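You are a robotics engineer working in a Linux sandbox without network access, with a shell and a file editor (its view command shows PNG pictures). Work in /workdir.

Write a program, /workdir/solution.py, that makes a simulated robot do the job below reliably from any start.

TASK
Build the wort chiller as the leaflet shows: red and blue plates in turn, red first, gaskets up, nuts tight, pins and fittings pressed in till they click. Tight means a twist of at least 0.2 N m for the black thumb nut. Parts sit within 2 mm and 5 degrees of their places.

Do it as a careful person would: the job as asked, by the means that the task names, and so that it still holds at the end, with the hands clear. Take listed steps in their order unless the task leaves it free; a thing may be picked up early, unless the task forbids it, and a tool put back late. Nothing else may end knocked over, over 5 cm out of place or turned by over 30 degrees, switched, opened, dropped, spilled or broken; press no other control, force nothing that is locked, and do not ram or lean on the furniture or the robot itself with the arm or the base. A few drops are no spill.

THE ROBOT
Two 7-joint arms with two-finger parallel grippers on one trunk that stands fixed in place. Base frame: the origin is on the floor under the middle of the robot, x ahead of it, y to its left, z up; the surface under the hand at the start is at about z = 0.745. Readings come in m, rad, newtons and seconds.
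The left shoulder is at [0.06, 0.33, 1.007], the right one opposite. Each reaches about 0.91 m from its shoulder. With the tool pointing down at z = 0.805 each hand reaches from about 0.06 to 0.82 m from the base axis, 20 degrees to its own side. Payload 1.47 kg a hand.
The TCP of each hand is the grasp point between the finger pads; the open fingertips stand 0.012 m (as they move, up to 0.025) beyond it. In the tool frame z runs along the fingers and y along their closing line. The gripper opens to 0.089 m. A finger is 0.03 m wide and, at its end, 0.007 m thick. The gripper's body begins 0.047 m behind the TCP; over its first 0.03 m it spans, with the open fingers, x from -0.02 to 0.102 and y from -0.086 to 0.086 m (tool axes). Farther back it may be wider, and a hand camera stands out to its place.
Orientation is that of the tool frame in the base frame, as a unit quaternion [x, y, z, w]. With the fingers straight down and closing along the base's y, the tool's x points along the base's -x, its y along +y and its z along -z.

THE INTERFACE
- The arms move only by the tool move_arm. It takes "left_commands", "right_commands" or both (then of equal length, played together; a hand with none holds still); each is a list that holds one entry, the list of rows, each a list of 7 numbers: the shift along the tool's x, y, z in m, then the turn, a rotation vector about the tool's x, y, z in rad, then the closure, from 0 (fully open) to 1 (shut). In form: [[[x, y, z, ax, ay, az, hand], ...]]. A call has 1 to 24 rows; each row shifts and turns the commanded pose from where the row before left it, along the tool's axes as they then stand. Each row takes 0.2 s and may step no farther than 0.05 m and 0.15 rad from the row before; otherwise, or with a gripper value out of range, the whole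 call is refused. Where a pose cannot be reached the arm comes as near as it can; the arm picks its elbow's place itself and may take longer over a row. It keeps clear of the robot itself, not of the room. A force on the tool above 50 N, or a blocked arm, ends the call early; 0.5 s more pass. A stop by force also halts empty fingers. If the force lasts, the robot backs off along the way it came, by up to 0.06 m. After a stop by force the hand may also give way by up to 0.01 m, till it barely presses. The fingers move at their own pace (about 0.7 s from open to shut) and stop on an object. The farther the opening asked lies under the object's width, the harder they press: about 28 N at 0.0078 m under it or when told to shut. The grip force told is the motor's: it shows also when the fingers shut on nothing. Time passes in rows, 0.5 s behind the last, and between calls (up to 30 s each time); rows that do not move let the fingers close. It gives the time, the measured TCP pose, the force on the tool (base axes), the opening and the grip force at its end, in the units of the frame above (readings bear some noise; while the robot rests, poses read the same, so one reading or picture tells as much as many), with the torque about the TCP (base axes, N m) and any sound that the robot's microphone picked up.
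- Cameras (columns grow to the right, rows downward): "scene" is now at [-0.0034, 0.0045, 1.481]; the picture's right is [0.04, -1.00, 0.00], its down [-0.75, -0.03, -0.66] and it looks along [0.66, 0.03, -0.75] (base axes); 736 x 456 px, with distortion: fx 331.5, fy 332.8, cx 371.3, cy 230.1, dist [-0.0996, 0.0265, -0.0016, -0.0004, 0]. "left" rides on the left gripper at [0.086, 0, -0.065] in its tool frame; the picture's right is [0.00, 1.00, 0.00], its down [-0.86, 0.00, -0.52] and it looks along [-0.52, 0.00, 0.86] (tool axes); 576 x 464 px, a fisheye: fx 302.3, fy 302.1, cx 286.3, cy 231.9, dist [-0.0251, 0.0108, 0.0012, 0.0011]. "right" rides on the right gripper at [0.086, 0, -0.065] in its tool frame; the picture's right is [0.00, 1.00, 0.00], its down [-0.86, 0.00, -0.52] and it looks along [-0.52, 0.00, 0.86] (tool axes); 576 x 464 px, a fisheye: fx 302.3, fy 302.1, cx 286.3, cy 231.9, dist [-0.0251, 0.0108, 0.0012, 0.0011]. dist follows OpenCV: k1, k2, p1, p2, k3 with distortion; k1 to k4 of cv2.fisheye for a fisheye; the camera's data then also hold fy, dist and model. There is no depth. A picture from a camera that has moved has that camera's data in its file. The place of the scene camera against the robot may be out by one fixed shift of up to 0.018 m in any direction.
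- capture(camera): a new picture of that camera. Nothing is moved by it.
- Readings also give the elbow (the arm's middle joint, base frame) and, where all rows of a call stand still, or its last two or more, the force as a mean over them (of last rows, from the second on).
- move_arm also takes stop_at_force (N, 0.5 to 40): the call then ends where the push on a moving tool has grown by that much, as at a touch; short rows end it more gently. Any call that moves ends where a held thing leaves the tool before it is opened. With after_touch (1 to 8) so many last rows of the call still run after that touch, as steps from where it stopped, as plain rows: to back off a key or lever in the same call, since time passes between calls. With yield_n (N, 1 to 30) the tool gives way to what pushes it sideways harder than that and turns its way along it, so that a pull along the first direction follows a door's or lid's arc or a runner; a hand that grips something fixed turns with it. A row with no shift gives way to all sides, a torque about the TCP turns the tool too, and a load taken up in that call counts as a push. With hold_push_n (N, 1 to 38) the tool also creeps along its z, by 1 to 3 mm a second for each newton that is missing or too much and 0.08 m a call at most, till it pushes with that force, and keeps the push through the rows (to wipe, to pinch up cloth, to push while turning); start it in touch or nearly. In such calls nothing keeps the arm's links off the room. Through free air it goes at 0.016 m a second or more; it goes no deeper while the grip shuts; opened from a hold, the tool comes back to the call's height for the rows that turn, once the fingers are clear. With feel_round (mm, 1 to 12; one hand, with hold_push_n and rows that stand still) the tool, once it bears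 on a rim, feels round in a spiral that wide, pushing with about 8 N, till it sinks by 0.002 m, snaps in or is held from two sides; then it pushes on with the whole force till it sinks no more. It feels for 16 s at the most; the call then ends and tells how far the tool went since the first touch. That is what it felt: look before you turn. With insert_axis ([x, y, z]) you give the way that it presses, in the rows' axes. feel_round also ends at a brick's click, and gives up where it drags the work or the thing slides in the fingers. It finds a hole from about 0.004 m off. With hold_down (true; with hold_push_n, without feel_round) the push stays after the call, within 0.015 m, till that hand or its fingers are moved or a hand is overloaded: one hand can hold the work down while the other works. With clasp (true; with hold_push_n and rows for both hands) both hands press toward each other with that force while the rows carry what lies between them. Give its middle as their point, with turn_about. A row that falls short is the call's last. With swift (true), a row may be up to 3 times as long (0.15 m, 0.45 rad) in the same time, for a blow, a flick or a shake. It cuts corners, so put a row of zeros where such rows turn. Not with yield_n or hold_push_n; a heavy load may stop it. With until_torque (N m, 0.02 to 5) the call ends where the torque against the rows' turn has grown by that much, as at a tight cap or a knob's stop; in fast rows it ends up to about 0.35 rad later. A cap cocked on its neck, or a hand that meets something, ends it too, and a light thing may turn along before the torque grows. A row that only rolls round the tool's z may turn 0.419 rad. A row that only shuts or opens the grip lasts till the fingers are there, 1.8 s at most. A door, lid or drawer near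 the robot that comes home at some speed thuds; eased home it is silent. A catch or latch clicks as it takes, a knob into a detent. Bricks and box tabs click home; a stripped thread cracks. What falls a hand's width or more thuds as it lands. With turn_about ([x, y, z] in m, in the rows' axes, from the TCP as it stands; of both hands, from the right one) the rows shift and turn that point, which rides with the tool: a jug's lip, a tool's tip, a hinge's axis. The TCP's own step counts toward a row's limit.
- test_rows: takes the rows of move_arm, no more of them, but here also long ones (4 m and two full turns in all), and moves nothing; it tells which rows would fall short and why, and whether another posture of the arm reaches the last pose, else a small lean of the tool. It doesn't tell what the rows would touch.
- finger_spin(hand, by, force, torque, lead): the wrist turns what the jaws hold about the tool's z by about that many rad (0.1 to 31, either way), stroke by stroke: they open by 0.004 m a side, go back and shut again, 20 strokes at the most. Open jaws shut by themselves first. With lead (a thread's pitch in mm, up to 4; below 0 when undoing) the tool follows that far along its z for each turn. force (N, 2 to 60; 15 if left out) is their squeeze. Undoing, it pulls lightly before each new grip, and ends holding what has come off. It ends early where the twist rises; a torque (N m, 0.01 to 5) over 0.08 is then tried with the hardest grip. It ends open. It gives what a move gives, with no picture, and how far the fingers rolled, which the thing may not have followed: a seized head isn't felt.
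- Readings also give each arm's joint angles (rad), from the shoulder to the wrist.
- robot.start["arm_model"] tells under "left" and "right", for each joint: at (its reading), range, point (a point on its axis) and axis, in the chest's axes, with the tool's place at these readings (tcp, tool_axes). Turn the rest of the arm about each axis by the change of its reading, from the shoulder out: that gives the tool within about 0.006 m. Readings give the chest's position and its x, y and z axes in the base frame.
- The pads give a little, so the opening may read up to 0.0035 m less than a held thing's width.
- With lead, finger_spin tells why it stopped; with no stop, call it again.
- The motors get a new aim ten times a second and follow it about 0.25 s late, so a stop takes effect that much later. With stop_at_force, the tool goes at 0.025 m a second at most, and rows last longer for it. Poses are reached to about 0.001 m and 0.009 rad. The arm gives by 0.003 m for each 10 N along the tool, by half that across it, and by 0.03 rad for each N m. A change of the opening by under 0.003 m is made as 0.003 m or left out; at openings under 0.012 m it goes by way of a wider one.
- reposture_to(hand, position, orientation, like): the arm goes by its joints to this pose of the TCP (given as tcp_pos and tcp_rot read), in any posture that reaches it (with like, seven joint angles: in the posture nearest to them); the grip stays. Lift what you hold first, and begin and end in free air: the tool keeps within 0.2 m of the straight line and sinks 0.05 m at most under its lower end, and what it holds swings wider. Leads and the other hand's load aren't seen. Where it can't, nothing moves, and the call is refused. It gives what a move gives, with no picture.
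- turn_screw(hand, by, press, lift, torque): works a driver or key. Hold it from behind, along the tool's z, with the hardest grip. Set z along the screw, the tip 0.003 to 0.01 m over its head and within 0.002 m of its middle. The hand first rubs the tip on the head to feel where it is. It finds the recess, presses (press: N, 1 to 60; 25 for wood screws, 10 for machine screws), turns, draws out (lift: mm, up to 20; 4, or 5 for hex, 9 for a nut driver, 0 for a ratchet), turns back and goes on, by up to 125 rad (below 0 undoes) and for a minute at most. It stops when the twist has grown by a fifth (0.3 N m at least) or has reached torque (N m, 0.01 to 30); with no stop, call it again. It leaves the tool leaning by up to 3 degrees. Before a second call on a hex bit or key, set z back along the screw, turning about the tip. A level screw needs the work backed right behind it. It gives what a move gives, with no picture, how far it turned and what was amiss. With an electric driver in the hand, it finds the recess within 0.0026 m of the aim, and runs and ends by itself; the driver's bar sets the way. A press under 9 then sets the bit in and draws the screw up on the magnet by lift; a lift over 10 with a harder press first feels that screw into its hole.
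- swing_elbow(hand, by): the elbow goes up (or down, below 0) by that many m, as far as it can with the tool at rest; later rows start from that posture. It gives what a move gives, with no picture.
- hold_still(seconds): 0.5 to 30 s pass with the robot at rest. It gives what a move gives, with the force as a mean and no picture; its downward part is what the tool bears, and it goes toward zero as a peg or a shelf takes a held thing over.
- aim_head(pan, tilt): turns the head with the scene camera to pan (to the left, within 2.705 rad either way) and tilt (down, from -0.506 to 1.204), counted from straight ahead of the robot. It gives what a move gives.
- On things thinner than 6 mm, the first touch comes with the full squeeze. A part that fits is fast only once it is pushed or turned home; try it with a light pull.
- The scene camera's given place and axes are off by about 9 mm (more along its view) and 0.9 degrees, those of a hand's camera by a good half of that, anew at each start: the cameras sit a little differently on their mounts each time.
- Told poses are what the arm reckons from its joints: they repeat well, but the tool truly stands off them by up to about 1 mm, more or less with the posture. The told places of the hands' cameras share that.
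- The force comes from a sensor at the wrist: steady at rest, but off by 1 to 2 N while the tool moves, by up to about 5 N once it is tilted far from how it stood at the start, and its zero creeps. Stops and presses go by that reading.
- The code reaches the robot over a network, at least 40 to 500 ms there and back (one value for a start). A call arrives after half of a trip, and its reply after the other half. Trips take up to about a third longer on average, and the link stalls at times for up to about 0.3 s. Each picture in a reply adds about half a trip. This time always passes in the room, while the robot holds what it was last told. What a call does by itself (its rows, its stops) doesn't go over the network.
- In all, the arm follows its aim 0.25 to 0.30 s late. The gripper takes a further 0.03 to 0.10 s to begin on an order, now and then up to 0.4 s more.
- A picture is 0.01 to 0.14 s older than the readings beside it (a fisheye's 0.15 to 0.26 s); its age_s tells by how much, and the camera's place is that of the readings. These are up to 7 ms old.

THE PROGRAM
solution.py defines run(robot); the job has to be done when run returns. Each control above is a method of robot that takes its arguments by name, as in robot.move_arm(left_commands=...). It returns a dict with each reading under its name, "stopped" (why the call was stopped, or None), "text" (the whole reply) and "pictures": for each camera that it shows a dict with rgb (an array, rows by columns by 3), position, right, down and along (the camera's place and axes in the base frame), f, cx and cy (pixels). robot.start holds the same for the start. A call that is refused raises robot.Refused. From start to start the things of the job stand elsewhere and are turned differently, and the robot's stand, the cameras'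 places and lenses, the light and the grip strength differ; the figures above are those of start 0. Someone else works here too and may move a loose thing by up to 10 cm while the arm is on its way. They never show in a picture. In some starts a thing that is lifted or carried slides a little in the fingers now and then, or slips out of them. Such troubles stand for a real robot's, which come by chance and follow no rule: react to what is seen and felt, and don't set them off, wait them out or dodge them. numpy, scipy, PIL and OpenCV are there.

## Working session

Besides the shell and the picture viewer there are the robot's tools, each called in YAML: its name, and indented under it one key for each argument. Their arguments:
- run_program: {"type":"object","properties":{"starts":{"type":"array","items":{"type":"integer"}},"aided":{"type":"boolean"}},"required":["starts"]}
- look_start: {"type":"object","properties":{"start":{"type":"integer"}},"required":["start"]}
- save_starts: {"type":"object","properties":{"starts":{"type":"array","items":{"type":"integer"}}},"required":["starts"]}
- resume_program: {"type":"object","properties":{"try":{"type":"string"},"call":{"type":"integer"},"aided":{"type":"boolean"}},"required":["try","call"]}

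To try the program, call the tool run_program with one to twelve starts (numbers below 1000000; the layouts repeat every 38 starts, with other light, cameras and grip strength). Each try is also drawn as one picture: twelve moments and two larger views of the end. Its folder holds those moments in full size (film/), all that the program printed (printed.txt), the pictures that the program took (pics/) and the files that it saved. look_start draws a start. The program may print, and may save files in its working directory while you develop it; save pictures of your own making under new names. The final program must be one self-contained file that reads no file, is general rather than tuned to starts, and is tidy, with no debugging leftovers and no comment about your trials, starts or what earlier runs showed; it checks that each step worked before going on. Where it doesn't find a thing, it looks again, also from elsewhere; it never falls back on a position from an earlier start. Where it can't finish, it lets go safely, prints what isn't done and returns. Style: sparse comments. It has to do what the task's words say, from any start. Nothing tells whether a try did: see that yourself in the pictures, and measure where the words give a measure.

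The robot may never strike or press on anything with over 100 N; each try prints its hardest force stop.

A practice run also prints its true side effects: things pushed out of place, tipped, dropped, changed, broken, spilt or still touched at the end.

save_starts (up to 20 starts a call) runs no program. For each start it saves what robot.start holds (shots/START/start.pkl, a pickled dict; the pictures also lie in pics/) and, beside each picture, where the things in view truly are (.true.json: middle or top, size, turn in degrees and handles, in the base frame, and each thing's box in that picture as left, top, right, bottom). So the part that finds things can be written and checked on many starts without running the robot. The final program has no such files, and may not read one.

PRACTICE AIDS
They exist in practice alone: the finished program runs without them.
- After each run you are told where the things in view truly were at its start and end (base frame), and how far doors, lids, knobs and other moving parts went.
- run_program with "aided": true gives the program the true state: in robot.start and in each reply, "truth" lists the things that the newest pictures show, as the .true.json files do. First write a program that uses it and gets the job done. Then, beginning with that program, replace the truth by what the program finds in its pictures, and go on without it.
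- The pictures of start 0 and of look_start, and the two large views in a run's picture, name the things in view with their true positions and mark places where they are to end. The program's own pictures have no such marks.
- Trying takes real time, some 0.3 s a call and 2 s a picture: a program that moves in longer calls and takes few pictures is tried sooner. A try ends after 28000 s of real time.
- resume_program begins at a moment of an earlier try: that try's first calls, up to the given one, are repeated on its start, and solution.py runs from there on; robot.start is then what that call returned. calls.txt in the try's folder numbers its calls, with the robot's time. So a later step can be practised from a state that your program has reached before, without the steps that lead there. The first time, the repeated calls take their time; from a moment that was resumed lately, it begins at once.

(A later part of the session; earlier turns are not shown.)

```bash
cd /workdir/dev; ls -la; wc -l p*.py y*.py
```

```text
total 40260
drwxr-xr-x 2 agent agent     4096 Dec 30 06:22 .
drwxr-xr-x 8 agent agent     4096 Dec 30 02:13 ..
-rw-r--r-- 1 agent agent 40929036 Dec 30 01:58 S4.pkl
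-rw-r--r-- 1 agent agent     2569 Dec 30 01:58 ba.py
-rwxr-xr-x 1 agent agent      346 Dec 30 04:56 build.sh
-rw-r--r-- 1 agent agent     2623 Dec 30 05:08 cal14.pkl
-rw-r--r-- 1 agent agent     3872 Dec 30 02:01 calib_test.py
-rw-r--r-- 1 agent agent     2103 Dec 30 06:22 dry.py
-rw-r--r-- 1 agent agent     4608 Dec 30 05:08 dv.py
-rw-r--r-- 1 agent agent      452 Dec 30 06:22 ed.py
-rw-r--r-- 1 agent agent     1496 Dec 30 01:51 exp1.py
-rw-r--r-- 1 agent agent     2943 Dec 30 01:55 exp2.py
-rw-r--r-- 1 agent agent     3213 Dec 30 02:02 exp3.py
-rw-r--r-- 1 agent agent     1349 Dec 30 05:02 fake.py
-rw-r--r-- 1 agent agent     1870 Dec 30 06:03 fit38.pkl
-rw-r--r-- 1 agent agent     2715 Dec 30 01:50 lib0.py
-rw-r--r-- 1 agent agent     3851 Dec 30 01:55 lib1.py
-rw-r--r-- 1 agent agent     1792 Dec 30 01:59 mont.py
-rw-r--r-- 1 agent agent      457 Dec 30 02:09 mount0.pkl
-rw-r--r-- 1 agent agent     1687 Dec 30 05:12 p1_geom.py
-rw-r--r-- 1 agent agent     8045 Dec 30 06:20 p2_model.py
-rw-r--r-- 1 agent agent    12535 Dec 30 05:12 p3_vision.py
-rw-r--r-- 1 agent agent     4772 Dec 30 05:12 p3b_search.py
-rw-r--r-- 1 agent agent     7272 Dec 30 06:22 p4_motion.py
-rw-r--r-- 1 agent agent     4878 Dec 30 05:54 p5_bench.py
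-rw-r--r-- 1 agent agent     6972 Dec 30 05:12 p6_stock.py
-rw-r--r-- 1 agent agent    17028 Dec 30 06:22 p7_job.py
-rw-r--r-- 1 agent agent      458 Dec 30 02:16 sh.py
-rw-r--r-- 1 agent agent      736 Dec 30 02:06 t1.py
-rw-r--r-- 1 agent agent     1627 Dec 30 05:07 t10.py
-rw-r--r-- 1 agent agent      767 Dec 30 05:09 t11.py
-rw-r--r-- 1 agent agent     2419 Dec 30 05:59 t12.py
-rw-r--r-- 1 agent agent     1238 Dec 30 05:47 t13.py
-rw-r--r-- 1 agent agent      574 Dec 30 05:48 t14.py
-rw-r--r-- 1 agent agent      719 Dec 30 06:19 t15.py
-rw-r--r-- 1 agent agent      325 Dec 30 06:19 t16.py
-rw-r--r-- 1 agent agent     1437 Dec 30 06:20 t17.py
-rw-r--r-- 1 agent agent     2531 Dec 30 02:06 t2.py
-rw-r--r-- 1 agent agent     1289 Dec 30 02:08 t3.py
-rw-r--r-- 1 agent agent     3516 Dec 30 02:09 t4.py
-rw-r--r-- 1 agent agent      398 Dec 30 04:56 t5.py
-rw-r--r-- 1 agent agent      866 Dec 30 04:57 t6.py
-rw-r--r-- 1 agent agent      565 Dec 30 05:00 t7.py
-rw-r--r-- 1 agent agent     1328 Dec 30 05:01 t8.py
-rw-r--r-- 1 agent agent      396 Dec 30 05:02 t9.py
-rw-r--r-- 1 agent agent     6359 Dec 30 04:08 x0.py
-rw-r--r-- 1 agent agent     2333 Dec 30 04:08 x10.py
-rw-r--r-- 1 agent agent     2001 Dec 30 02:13 x4.py
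-rw-r--r-- 1 agent agent     2980 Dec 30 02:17 x5.py
-rw-r--r-- 1 agent agent     3249 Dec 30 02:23 x6.py
-rw-r--r-- 1 agent agent     2827 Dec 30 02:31 x7.py
-rw-r--r-- 1 agent agent      524 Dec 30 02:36 x8.py
-rw-r--r-- 1 agent agent      805 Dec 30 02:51 x9.py
-rw-r--r-- 1 agent agent     1483 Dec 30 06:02 y0.py
-rw-r--r-- 1 agent agent      391 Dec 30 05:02 y1.py
-rw-r--r-- 1 agent agent     3216 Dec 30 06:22 y2.py
-rw-r--r-- 1 agent agent      369 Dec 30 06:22 y3.py
-rw-r--r-- 1 agent agent      689 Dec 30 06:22 y4.py
   72 p1_geom.py
  181 p2_model.py
  242 p3_vision.py
   97 p3b_search.py
  155 p4_motion.py
  105 p5_bench.py
  138 p6_stock.py
  338 p7_job.py
   27 y0.py
    7 y1.py
   51 y2.py
    8 y3.py
   15 y4.py
 1436 total
```

```bash
cd /workdir/dev; cat p1_geom.py p2_model.py
```

```text
"""Builds the wort chiller: guide pins, eight plates, cover, four nuts, four fittings, thermometer."""
from copy import copy
from functools import cache, partial
from itertools import product

import cv2
import numpy as np
from scipy.spatial.transform import Rotation

MM = 0.001
PI = np.pi
UP = np.array([0., 0., 1.])


def wrap(a, period=2 * PI):
    return (a + period / 2) % period - period / 2


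def norm(v):
    return np.linalg.norm(v, axis=-1)


def unit(v):
    return v / (norm(v)[..., None] + 1e-12)


def exp_rot(v):
    return cv2.Rodrigues(np.asarray(v, float))[0]


def log_rot(R):
    return Rotation.from_matrix(R).as_rotvec()


class Pose:
    def __init__(self, p=(0, 0, 0), R=None):
        self.p = np.array(p, float)
        self.R = np.eye(3) if R is None else np.array(R, float)

    def __matmul__(self, other):
        return Pose(self(other.p), self.R @ other.R)

    def __call__(self, points):
        return np.asarray(points, float) @ self.R.T + self.p

    def inv(self):
        return Pose(-self.R.T @ self.p, self.R.T)

    def shifted(self, d):
        return Pose(self.p + d, self.R)

    def raised(self, dz):
        return self.shifted(UP * dz)

    @property
    def yaw(self):
        return np.arctan2(self.R[1, 0] - self.R[0, 1], self.R[0, 0] + self.R[1, 1])

    @property
    def tilt(self):
        return np.arccos(np.clip(self.R[2, 2], -1, 1))


def flat(x, y, z, yaw=0.):
    return Pose((x, y, z), exp_rot(UP * yaw))


def pointing(azimuth, lean=0.):
    """Tool axes: fingers down, the camera toward azimuth, the fingertips leaning the same way."""
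    return exp_rot(UP * azimuth) @ exp_rot([0, -lean, 0]) @ np.diag([1., -1., -1.])


# ---------------------------------------------------------------- the parts, as boxes and cylinders

NONE, STEEL, CHROME, HOLE, WOOD, WHITE, BLACK, BRASS, RED, BLUE, HAND = range(11)

PIN_X, STUD_X, STUD_Y, PORT_X, PORT_Y = 65 * MM, 83 * MM, 34 * MM, 42 * MM, 13.5 * MM
BASE_H, STUD_TOP, PLATE_H, RACK_H, COVER_H, BOSS_TOP = 24 * MM, 89 * MM, 4.5 * MM, 15 * MM, 8 * MM, 34 * MM
PIN_L, NUT_H, FITTING_H, HOLDER_H, HOLDER_PITCH = 56 * MM, 16 * MM, 21 * MM, 24 * MM, 55 * MM
FULL_GAP, TABLE_Z = 0.0889, 0.745
CORNERS = [(1, 1), (-1, -1), (1, -1), (-1, 1)]


class Solid:
    """An upright box or cylinder, given in mm; traced solids lend their edges to the fits."""

    def __init__(self, material, x, y, z0, z1, half_x, half_y=None, traced=True):
        self.material, self.traced, self.round = material, traced, half_y is None
        self.centre = np.array([x, y, (z0 + z1) / 2]) * MM
        self.half = np.array([half_x, half_x if self.round else half_y, (z1 - z0) / 2]) * MM

    def hit(self, origin, rays):
        o = origin - self.centre
        rays = np.where(np.abs(rays) < 1e-9, 1e-9, rays)
        a, b = (-self.half - o) / rays, (self.half - o) / rays
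        near, far = np.minimum(a, b).max(1), np.maximum(a, b).min(1)
        if self.round:
            aa, bb = (rays[:, :2] ** 2).sum(1), rays[:, :2] @ o[:2]
            disc = bb ** 2 - aa * (o[:2] @ o[:2] - self.half[0] ** 2)
            root = np.sqrt(np.maximum(disc, 0))
            near = np.where(disc > 0, np.maximum(near, (-bb - root) / aa), np.inf)
            far = np.minimum(far, (-bb + root) / aa)
        return np.where((near < far) & (near > 0), near, np.inf)

    def edges(self, eye, step):
        points, tangents = [], []

        def line(middle, axis):
            n = int(2 * self.half[axis] / step)
            s = (np.arange(n) - (n - 1) / 2) * step
            points.append(middle + np.outer(s, np.eye(3)[axis]))
            tangents.append(np.tile(np.eye(3)[axis], (n, 1)))

        r, h = self.half[0], self.half[2]
        if self.round:
            a = np.linspace(0, 2 * PI, 4 * max(3, int(PI * r / step / 2)), endpoint=False)
            for z in (h, -h) if h > 0.3 * MM else (h,):
                points.append(np.c_[r * np.cos(a), r * np.sin(a), np.full(len(a), z)])
                tangents.append(np.c_[-np.sin(a), np.cos(a), 0 * a])
            e = eye - self.centre
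            if norm(e[:2]) > r:
                for a in np.arctan2(e[1], e[0]) + np.arccos(r / norm(e[:2])) * np.array([1, -1]):
                    line(r * np.array([np.cos(a), np.sin(a), 0]), 2)
        else:
            for axis in range(3):
                for signs in CORNERS:
                    line(self.half * np.insert(signs, axis, 0), axis)
        return np.vstack(points) + self.centre, np.vstack(tangents)

    def distance(self, points):
        d = np.abs(points - self.centre) - self.half
        if self.round:
            d = np.c_[norm((points - self.centre)[:, :2]) - self.half[0], d[:, 2]]
        return norm(np.maximum(d, 0)) + np.minimum(d.max(1), 0)


def hole(x, y, z, radius, traced=True):
    return Solid(HOLE, x, y, z - 0.05, z + 0.05, radius, traced=traced)


def plate_shape(colour):
    s = 1 if colour == BLUE else -1
    shape = [Solid(STEEL, 0, 0, 0, 3.4, 75, 26, traced=False)]
    for k in (1, -1):
        shape += [Solid(colour, 0, 23.85 * k, 3.4, 4, 74.7, 1.95), Solid(colour, 73.3 * k, 0, 3.4, 4, 1.5, 22.5),
                  Solid(colour, 54.8 * k, 0, 3.4, 4, 1.9, 22.5), Solid(colour, 42 * k, 13.5 * k * s, 3.4, 4, 7.4),
                  hole(42 * k, 13.5 * k * s, 4, 5.5, traced=False)]
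    return shape


def base_shape():
    return ([Solid(STEEL, 0, 0, 0, 24, 100, 50), hole(65, 0, 24, 4.25), hole(-65, 0, 24, 4.25)]
            + [Solid(WHITE, 83 * i, 34 * j, 24, 88, 3) for i, j in CORNERS])


def cover_shape():
    shape = [Solid(STEEL, 0, 0, 0, 8, 100, 50), Solid(STEEL, 0, 0, 8, 34, 11), hole(0, 0, 34, 4),
             hole(65, 0, 8, 5.1), hole(-65, 0, 8, 5.1)]
    for i, j in CORNERS:
        shape += [hole(83 * i, 34 * j, 8, 4.2), Solid(RED if i == j else BLUE, 42 * i, 13.5 * j, 8, 8.3, 11.2),
                  Solid(HAND, 42 * i, 13.5 * j, 8, 20, 5.6, traced=False)]
    return shape


def fitting_shape(colour):
    return [Solid(colour, 0, 0, 0, 20, 9), Solid(CHROME, 0, 0, 20, 33.5, 4.4), hole(0, 0, 33.5, 2.6)]


SHAPES = {
    'red plate': plate_shape(RED), 'blue plate': plate_shape(BLUE), 'base': base_shape(), 'cover': cover_shape(),
    'red fitting': fitting_shape(RED), 'blue fitting': fitting_shape(BLUE),
    'pin': [Solid(BRASS, 0, 0, 4, 52, 4), Solid(BRASS, 0, 0, 2, 54, 3.5), Solid(BRASS, 0, 0, 0.6, 55.4, 2.3)],
    'nut': [Solid(BLACK, 0, 0, 5, 16, 11.8), Solid(BLACK, 0, 0, 0, 5, 8), hole(0, 0, 16, 3.1)],
    'thermometer': [Solid(STEEL, 0, 0, 0, 10.2, 15.5), Solid(WHITE, 0, 0, 10.2, 10.4, 15), Solid(STEEL, 0, 0, -24.5, 0, 3)],
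    'holder': [Solid(WOOD, 0, 0, 0, 24, 75, 22), Solid(WHITE, 55, 0, 24, 24.1, 15, traced=False)],
    'rest': [Solid(WOOD, 0, 0, -15, -3, 56, 62)],
    'table': [Solid(WHITE, 0, 0, -25, 0, 300, 520)],
}


def fingertip(gap):
    """How far the fingertips stand beyond the TCP at this opening."""
    return np.sqrt(0.055 ** 2 - (gap / 2 - 0.009) ** 2) - 0.030


def hand_shape(gap):
    y, z = gap / 2 / MM, fingertip(gap) / MM
    shape = [Solid(HAND, 0, 0, -90, -46, 25, 90, traced=False)]
    for k in (1, -1):
        shape += [Solid(HAND, 0, k * (y + 4), z - 45, z + 1, 16.5, 5, traced=False),
                  Solid(HAND, 0, k * (y + 20), z - 70, z - 30, 20, 20, traced=False)]
    return shape


def finger_shape(gap):
    y, z = gap / 2 / MM, fingertip(gap) / MM
    shape = []
    for k in (1, -1):
        shape += [Solid(BLACK, 0, k * (y + 4.45), z - 36, z - 3, 16, 2.45),
                  Solid(BLACK, 0, k * (y + 4.45), z - 36, z - 1.7, 15, 2.45),
                  Solid(BLACK, 0, k * (y + 0.65), z - 36, z - 2.2, 13.6, 1),
                  Solid(HAND, 0, k * (y + 20), z - 70, z - 30, 22, 21, traced=False),
                  Solid(HAND, 0, k * (y + 10), z - 40, z - 9, 9, 3, traced=False)]
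    return shape


def hand_envelope(gap):
    y, z = gap / 2 / MM, fingertip(gap) / MM
    shape = [Solid(HAND, 83, 0, -110, -47, 19, 19), Solid(HAND, 0, 0, -130, -75, 40, 55)]
    for k in (1, -1):
        shape += [Solid(HAND, 0, k * (y + 3.5), z - 36, z, 16, 3.5), Solid(HAND, 0, k * (y + 10), z - 40, z - 9, 8, 3),
                  Solid(HAND, 0, k * (y + 16), z - 46, z - 32, 18, 10), Solid(HAND, 0, k * (y + 17), z - 58, z - 46, 20, 17),
                  Solid(HAND, 0, k * (y + 21), z - 90, z - 58, 20, 21)]
    return shape


def skin(shape, step):
    """Points on the faces of the solids' boxes."""
    points = []
    for solid in shape:
        g = np.stack(np.meshgrid(*(np.linspace(-1, 1, int(2 * h / step) + 2) for h in solid.half)), -1).reshape(-1, 3)
        points.append(g[np.abs(g).max(1) == 1] * solid.half + solid.centre)
    return np.vstack(points)


@cache
def hand_points(millimetres, step=6 * MM):
    return skin(hand_envelope(millimetres * MM), step)


class Part:
    def __init__(self, kind, pose, shape=None):
        self.kind, self.pose, self.shape = kind, pose, shape or SHAPES[kind]
        self.radius = max(norm(np.abs(s.centre) + s.half) for s in self.shape)

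    def distance(self, points):
        local = self.pose.inv()(points)
        return np.min([s.distance(local) for s in self.shape], axis=0)


def cast(eye, rays, parts):
    """Depth and material of what each ray meets first."""
    depth, material = np.full(len(rays), np.inf), np.zeros(len(rays), int)
    for part in parts:
        origin, local = part.pose.inv()(eye), rays @ part.pose.R
        close = np.flatnonzero(origin @ origin - (local @ origin) ** 2 < part.radius ** 2)
        for solid in part.shape if len(close) else ():
            t = solid.hit(origin, local[close])
            first = t < depth[close]
            depth[close[first]], material[close[first]] = t[first], solid.material
    return depth, material
```

```bash
cd /workdir/dev; cat p3_vision.py p3b_search.py
```

```text
# ---------------------------------------------------------------- pictures and edge fits

TINTS = {RED: (0.8, -1.4, 0.6), BLUE: (-0.9, 0., 0.9), BRASS: (0.25, 0.65, -1.3), WOOD: (0.9, 0., -0.9),
         BLACK: (-0.33, -0.34, -0.33)}
NOMINAL_MOUNT = Pose((0.0863, 0, -0.0648), exp_rot([0, -0.5439, 0]) @ exp_rot(UP * PI / 2))


def sample(image, uv):
    flat_uv = uv.reshape(-1, 2).astype(np.float32)
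    grid = np.pad(flat_uv, ((0, 512 - len(flat_uv) % 512), (0, 0))).reshape(-1, 512, 2)
    values = cv2.remap(image, grid, None, cv2.INTER_LINEAR, borderMode=cv2.BORDER_REPLICATE)
    return values.reshape(-1, *image.shape[2:])[:len(flat_uv)].reshape(*uv.shape[:-1], *image.shape[2:])


def told_pose(data):
    u, _, vt = np.linalg.svd(np.array([data['right'], data['down'], data['along']]).T)
    return Pose(data['position'], u @ vt)


class View:
    """A picture with its camera, which sits at mount on tool (the scene camera: on the base frame)."""

    def __init__(self, data, tool=None, mount=None, gap=None):
        self.data, self.tool, self.mount, self.gap = data, tool or Pose(), mount or told_pose(data), gap
        self.focal = np.array([data['f'], data.get('fy', data['f'])])
        self.middle = np.array([data['cx'], data['cy']])
        self.dist, self.fisheye = np.array(data['dist'], float), data['model'] == 'fisheye'
        rgb = np.asarray(data['rgb'], np.float32)
        self.size = np.array(rgb.shape[1::-1])
        pixels = rgb[::4, ::4].reshape(-1, 3)
        top, low = pixels.max(1), pixels.min(1)
        pale = pixels[(low > 0.6 * top) & (top < 250) & (top >= min(np.percentile(top, 55), 150))]
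        white = np.median(pale, axis=0) if len(pale) > 50 else np.ones(3)
        self.rgb = cv2.GaussianBlur(rgb * (white.mean() / white).astype(np.float32), (0, 0), 0.6)
        self.bright = np.percentile(pixels.mean(1), 85)

    @property
    def pose(self):
        return self.tool @ self.mount

    def pixels(self, q):
        """Pixels of points given in the camera's frame."""
        d = self.dist
        if self.fisheye:
            r = norm(q[..., :2]) + 1e-12
            t = np.arctan2(r, q[..., 2])
            t2 = t * t
            xy = q[..., :2] * (t * (1 + t2 * (d[0] + t2 * (d[1] + t2 * (d[2] + t2 * d[3])))) / r)[..., None]
        else:
            z = np.maximum(q[..., 2], 1e-3)
            a, b = q[..., 0] / z, q[..., 1] / z
            r2 = np.minimum(a * a + b * b, 3)
            k = 1 + r2 * (d[0] + r2 * (d[1] + r2 * d[4]))
            xy = np.stack([a * k + 2 * d[2] * a * b + d[3] * (r2 + 2 * a * a),
                           b * k + d[2] * (r2 + 2 * b * b) + 2 * d[3] * a * b], -1)
        return xy * self.focal + self.middle

    def project(self, points):
        return self.pixels(self.pose.inv()(points))

    def inside(self, uv, border=6):
        ok = ((uv > border) & (uv < self.size - 1 - border)).all(-1)
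        return ok & (norm(uv - self.middle) < 1.03 * self.focal[0] - border) if self.fisheye else ok

    def shows(self, points, others=(), border=15):
        """Which of the points are in the picture and not hidden."""
        rays = np.atleast_2d(points) - self.pose.p
        depth = cast(self.pose.p, unit(rays), self.hand() + list(others))[0]
        return self.inside(self.project(np.atleast_2d(points)), border) & (depth > norm(rays))

    def hand(self):
        return [Part('hand', self.tool, hand_shape(self.gap))] if self.gap is not None else []

    def overhead(self, points):
        """Colours at a grid of points, and which of them the picture shows past the hand."""
        free = np.ones(self.rgb.shape[:2], np.float32)
        for solid in hand_shape(self.gap) if self.gap is not None else ():
            outline = self.project(self.tool(solid.edges(self.mount.p, 8 * MM)[0]))
            cv2.fillConvexPoly(free, cv2.convexHull(outline.astype(np.int32)), 0)
        uv = self.project(points)
        return sample(self.rgb, uv), cv2.erode(self.inside(uv) * sample(free, uv), np.ones((3, 3)))


class Trace:
    """Points on a part's outline that a view should show, each with the contrast to expect."""

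    def __init__(self, view, part, others, spacing=3.5):
        self.view, self.part = view, part
        eye = view.pose.p
        step = max(spacing * norm(part.pose.p - eye) / view.focal[0], 0.8 * MM)
        pieces = [s.edges(part.pose.inv()(eye), step) for s in part.shape if s.traced]
        local, tangent = (np.vstack(x) for x in zip(*pieces))
        own = np.concatenate([[s.material] * len(x[0]) for s, x in zip([s for s in part.shape if s.traced], pieces)])
        points, tangent = part.pose(local), tangent @ part.pose.R.T
        across = np.cross(tangent, unit(points - eye))
        keep = view.inside(view.project(points)) & (norm(across) > 0.25)
        local, own, points, tangent, across = local[keep], own[keep], points[keep], tangent[keep], unit(across[keep])
        scene = [part] + [o for o in others if o is not part] + (view.hand() if part.kind != 'fingers' else [])
        (da, ma), (db, mb) = (cast(eye, unit(points + s * across - eye), scene) for s in (0.1 * MM, -0.1 * MM))
        reach = norm(points - eye)
        keep = (np.minimum(da, db) > reach - 4 * MM) & (ma != HAND) & (mb != HAND) & ((ma == own) | (mb == own))
        keep &= (own != CHROME) | np.isin(ma, (RED, BLUE)) | np.isin(mb, (RED, BLUE))
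        with np.errstate(invalid='ignore'):
            keep &= (ma != mb) | ((own == STEEL) & (np.abs(da - db) > 4 * MM))
        self.local, points, own, ma, mb = local[keep], points[keep], own[keep], ma[keep], mb[keep]
        uv = view.project(points)
        along = unit(view.project(points + 1e-4 * tangent[keep]) - uv)
        self.normal = along[:, ::-1] * [1, -1]
        self.normal *= np.sign(((view.project(points + 1e-4 * across[keep]) - uv) * self.normal).sum(1))[:, None]
        self.normal *= np.where(ma == own, 1, -1)[:, None]
        self.tint = np.array([TINTS.get(m, (0, 0, 0)) for m in own], float).reshape(-1, 3)
        other = np.where(ma == own, mb, ma)
        self.tint[(own == HOLE) & (other == BLACK)] = TINTS[BLACK]
        for colour in (RED, BLUE):
            self.tint[np.isin(own, (STEEL, CHROME)) & (other == colour)] = -np.array(TINTS[colour])
        self.material = own

    def __len__(self):
        return len(self.local)

    def contrast(self, inner, outer):
        """How well colours on the two sides of the points agree with the edge expected there."""
        d = inner - outer
        tinted = (d * self.tint).sum(-1)
        return np.where(self.tint.any(1), tinted, 0.58 * norm(d)) / (0.5 * (inner + outer).mean(-1) + 20)

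    def measure(self, reach):
        """Finds the edge within reach (px) of each point; gives its pixel and a weight."""
        uv = self.view.project(self.part.pose(self.local))
        s = np.arange(-reach - 1.5, reach + 1.6, 0.5)
        grid = uv + s[:, None, None] * self.normal
        along = self.normal[:, ::-1] * [1, -1]
        colour = sum(sample(self.view.rgb, grid + k * along) for k in (-1, 0, 1)) / 3
        score = self.contrast(colour[4:], colour[:-4])
        slope = score * (0.5 * (colour[4:] + colour[:-4]).mean(-1) + 20)
        s = s[2:-2]
        peak = (slope[1:-1] >= slope[2:]) & (slope[1:-1] > slope[:-2])
        rank = np.where(peak, np.sqrt(np.maximum(score[1:-1], 0)), 0) * np.exp(-(s[1:-1, None] / reach) ** 2)
        i, n = rank.argmax(0) + 1, np.arange(len(self))
        a, b, c = slope[i - 1, n], slope[i, n], slope[i + 1, n]
        offset = s[i] + 0.25 * np.clip((a - c) / np.minimum(a - 2 * b + c, -1e-6), -1, 1)
        self.found = uv + offset[:, None] * self.normal
        self.weight = np.where(rank.max(0) > 0, np.clip((score[i, n] - 0.025) / 0.1, 0, 1), 0)

    def residual(self):
        """Distances to the found edges (px), and how they change as the points move in the base frame."""
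        camera = self.view.pose
        q = camera.inv()(self.part.pose(self.local))
        r = ((self.view.pixels(q + 1e-6 * np.eye(4, 3, -1)[:, None]) - self.found) * self.normal).sum(-1)
        return r[0], (r[1:] - r[0]).T / 1e-6 @ camera.R.T

    def agreement(self):
        self.measure(2.5)
        return (self.weight > 0.25) & (np.abs(self.residual()[0]) < 1.2)


class Freedom:
    """Six unknowns with a prior (mm, degrees) that move the named poses about a frame."""

    def __init__(self, frame, sigma, targets):
        self.frame, self.x = frame, np.zeros(6)
        self.sigma = np.maximum(np.r_[np.array(sigma[:3]) * MM, np.radians(sigma[3:])], 1e-7)
        self.targets = [(thing, name, getattr(thing, name)) for thing, name in targets]

    def apply(self):
        change = self.frame @ Pose(self.x[:3], exp_rot(self.x[3:])) @ self.frame.inv()
        for thing, name, first in self.targets:
            setattr(thing, name, change @ first)

    def jacobian(self, trace, gradient):
        for thing, name, _ in self.targets:
            if thing is trace.part or thing is trace.view and (name == 'mount' or trace.part.kind != 'fingers'):
                frame = trace.view.tool @ self.frame if name == 'mount' else self.frame
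                g = gradient @ frame.R * (1 if name == 'pose' else -1)
                return np.c_[g, np.cross(frame.inv()(trace.part.pose(trace.local)) - self.x[:3], g)]
        return None


def refine(pairs, others, freedoms, reaches=(4, 2.5, 2.5)):
    """Moves the freedoms till the outlines of the (view, part) pairs lie on the pictures' edges."""
    sigma = np.concatenate([f.sigma for f in freedoms])
    traces = []
    for reach in reaches:
        traces = [t for t in (Trace(view, part, others) for view, part in pairs) if len(t) > 5]
        for t in traces:
            t.measure(reach)
        for _ in range(3):
            x = np.concatenate([f.x for f in freedoms])
            H, g = np.diag(sigma ** -2), x / sigma ** 2
            for t in traces:
                r, gradient = t.residual()
                blocks = [(k, f.jacobian(t, gradient)) for k, f in enumerate(freedoms)]
                index = np.concatenate([6 * k + np.arange(6) for k, J in blocks if J is not None])
                J = np.hstack([J for _, J in blocks if J is not None])
                w = 0.5 * t.weight / (1 + (r / (0.25 * reach)) ** 2)
                H[np.ix_(index, index)] += J.T @ (J * w[:, None])
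                g[index] += J.T @ (w * r)
            for f, d in zip(freedoms, np.linalg.solve(H, g).reshape(-1, 6)):
                f.x = f.x - d
                f.apply()
    return traces


def quality(traces):
    """The share of outline points that lie on an edge."""
    good = np.concatenate([t.agreement() for t in traces] + [[]])
    return good.mean() if len(good) > 12 else 0.


def fit(views, parts, others, sigma, reaches=(7, 4, 2.5), frame=None):
    """Moves the parts as one body onto the pictures; gives the share of their outline that agrees."""
    freedom = Freedom(frame or parts[0].pose, sigma, [(p, 'pose') for p in parts])
    return quality(refine([(v, p) for v in views for p in parts], others, [freedom], reaches))


def mount_by_fingers(views):
    """A first guess of where a hand camera sits on its tool."""
    fingers = [(v, Part('fingers', v.tool, finger_shape(v.gap))) for v in views]
    best = (-1, NOMINAL_MOUNT)
    for shift in sorted(product((0, 7, -7), repeat=3), key=np.linalg.norm):
        first = NOMINAL_MOUNT.shifted(np.array(shift) * MM)
        for view in views:
            view.mount = first
        freedom = Freedom(first, [5, 5, 5, .2, .2, .2], [(v, 'mount') for v in views])
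        best = max(best, (quality(refine(fingers, [], [freedom], (20, 10, 5, 3))), views[0].mount), key=lambda b: b[0])
        if best[0] > 0.7:
            break
    for view in views:
        view.mount = best[1]


def mount_by_plates(views, plates):
    """Where the camera sits, from the fingers and from plates seen from several sides."""
    fingers = [(v, Part('fingers', v.tool, finger_shape(v.gap))) for v in views]
    freedoms = [Freedom(views[0].mount, [5, 5, 5, .5, .5, .5], [(v, 'mount') for v in views])]
    freedoms += [Freedom(p.pose, [15, 15, 1, .1, .1, 5], [(p, 'pose')]) for p in plates]
    freedoms += [Freedom(v.tool, [.3, .3, .3, .08, .08, .08], [(v, 'tool')]) for v in views]
    for reach in (8, 5, 3, 2.5):
        for view, part in fingers:
            part.pose = view.tool
        traces = refine(fingers + list(product(views, plates)), plates, freedoms, [reach])
    return quality([t for t in traces if t.part in plates])
# ---------------------------------------------------------------- searching for things

OUTLINE = -1
# kind: height of its foot over the table, height of the face looked at (mm), turns to try (degrees), cues
LOOKS = {
    'table': (0, 0, np.arange(0, 180, 2.5), [OUTLINE, WHITE]),
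    'base': (0, 24, range(0, 180, 4), [OUTLINE, HOLE]), 'cover': (0, 8, range(0, 180, 4), [OUTLINE, RED, BLUE]),
    'red plate': (15, 4, range(0, 180, 4), [RED]), 'blue plate': (15, 4, range(0, 180, 4), [BLUE]),
    'holder': (0, 24, range(0, 360, 6), [WOOD]), 'nut': (0, 13, [0], [BLACK]),
    'red fitting': (0, 13, [0], [RED]), 'blue fitting': (0, 13, [0], [BLUE]),
}


def edge_field(image, scale):
    """Edge strength along the doubled angle of the gradient, so that light and dark sides count alike."""
    gx, gy = (cv2.Sobel(image, cv2.CV_32F, *d) / scale for d in ((1, 0), (0, 1)))
    size = np.hypot(gx, gy) + 1e-6
    return np.dstack([gx * gx - gy * gy, 2 * gx * gy]) * (np.minimum(size, 1) / size ** 2)[..., None]


def cue_map(colours, cue, bright):
    r, g, b = np.moveaxis(colours / (colours.mean(-1, keepdims=True) + 25), -1, 0)
    grey = colours.mean(-1)
    if cue == OUTLINE:
        return edge_field(grey, 0.8 * (cv2.blur(grey, (3, 3)) + 20))
    if cue == HOLE:
        value = (1 - grey / (cv2.blur(grey, (11, 11)) + 5) - 0.1) / 0.3
    elif cue == WHITE:
        value = (colours.max(-1) / bright - 0.55) / 0.3
    elif cue == BLACK:
        light = colours.max(-1)
        value = (0.8 - light / (cv2.morphologyEx(light, cv2.MORPH_CLOSE, np.ones((19, 19))) + 1)) / 0.25 - 4 * np.abs(r - b)
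    else:
        value = {RED: r - g - 1.3 * np.maximum(g - b, 0) - 0.06, BLUE: np.minimum(b - g, 0.6 * (b - r)) - 0.14,
                 WOOD: np.minimum(g - b, 2 * (g - b) - 0.7 * (r - g)) - 0.1}[cue] / 0.15
    return np.clip(value, 0, 1)[..., None]


def grid(half, cell):
    x, y = np.meshgrid(*(np.arange(-int(h / cell), int(h / cell) + 1) * cell for h in half))
    return np.stack([x, y, 0 * x], -1)


@cache
def templates(kind, cell):
    """What the cues of a thing look like from above, at each of its turns."""
    _, _, turns, cues = LOOKS[kind]
    part = Part(kind, Pose())
    points = grid([part.radius + 0.008 if len(turns) > 1 else 0.02] * 2, cell / 2)
    eye = UP * 100
    top = cast(eye, unit(points.reshape(-1, 3) - eye), [part])[1].reshape(points.shape[:2])
    middle, size = len(top) // 2, len(top) // 4
    result = []
    for yaw in np.radians(turns):
        c, s = 2 * np.cos(yaw), 2 * np.sin(yaw)
        turn = np.array([[c, s, middle - size * (c + s)], [-s, c, middle - size * (c - s)]])
        draw = lambda mask: cv2.warpAffine(cv2.GaussianBlur(mask.astype(np.float32), (0, 0), 1), turn,
                                           (2 * size + 1,) * 2, flags=cv2.WARP_INVERSE_MAP | cv2.INTER_LINEAR)
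        layers = []
        for cue in cues:
            if cue == OUTLINE:
                layer = edge_field(draw(top != NONE), 4)
                layers.append(layer / norm(layer).sum())
            else:
                own, near = draw(top == cue), draw(cv2.dilate(np.uint8(top == cue), np.ones((13, 13))))
                layers.append((own / own.sum() - (near - own) / (near - own).sum())[..., None])
        result.append((yaw, np.dstack(layers) / len(cues)))
    return result


def nearest(views, part, count=3):
    centre = part.pose((0, 0, 0.01))
    return sorted((v for v in views if v.shows(centre)[0]), key=lambda v: norm(v.pose.p - centre))[:count]


def candidates(views, kind, region, half, count, cell=2 * MM, level=None):
    """The best matches of a thing in a region of the table, each as (score, part)."""
    foot, face, _, cues = LOOKS[kind]
    level = level or TABLE_Z + foot * MM
    points = Pose((*region.p[:2], level + face * MM), region.R)(grid(half, cell))
    total, weight = 0, 1e-3
    for view in views:
        colours, shown = view.overhead(points)
        trust = (shown * np.minimum(0.3 / norm(points - view.pose.p), 2) ** 3)[..., None]
        total = total + trust * np.dstack([cue_map(colours, cue, view.bright) for cue in cues])
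        weight = weight + trust
    layers = np.float32(total / weight)
    options = templates(kind, cell)
    scores = np.array([sum(cv2.filter2D(layers[..., k], -1, t[..., k], borderType=cv2.BORDER_CONSTANT)
                           for k in range(t.shape[2])) for _, t in options])
    best, found = scores.max(0), []
    for _ in range(count):
        i = np.unravel_index(best.argmax(), best.shape)
        yaw = region.yaw + options[scores[:, i[0], i[1]].argmax()][0]
        found.append((best[i], Part(kind, flat(*points[i][:2], level, yaw))))
        best[norm(points - points[i]) < min(0.05, 1.2 * found[-1][1].radius)] = -1
    return found
```

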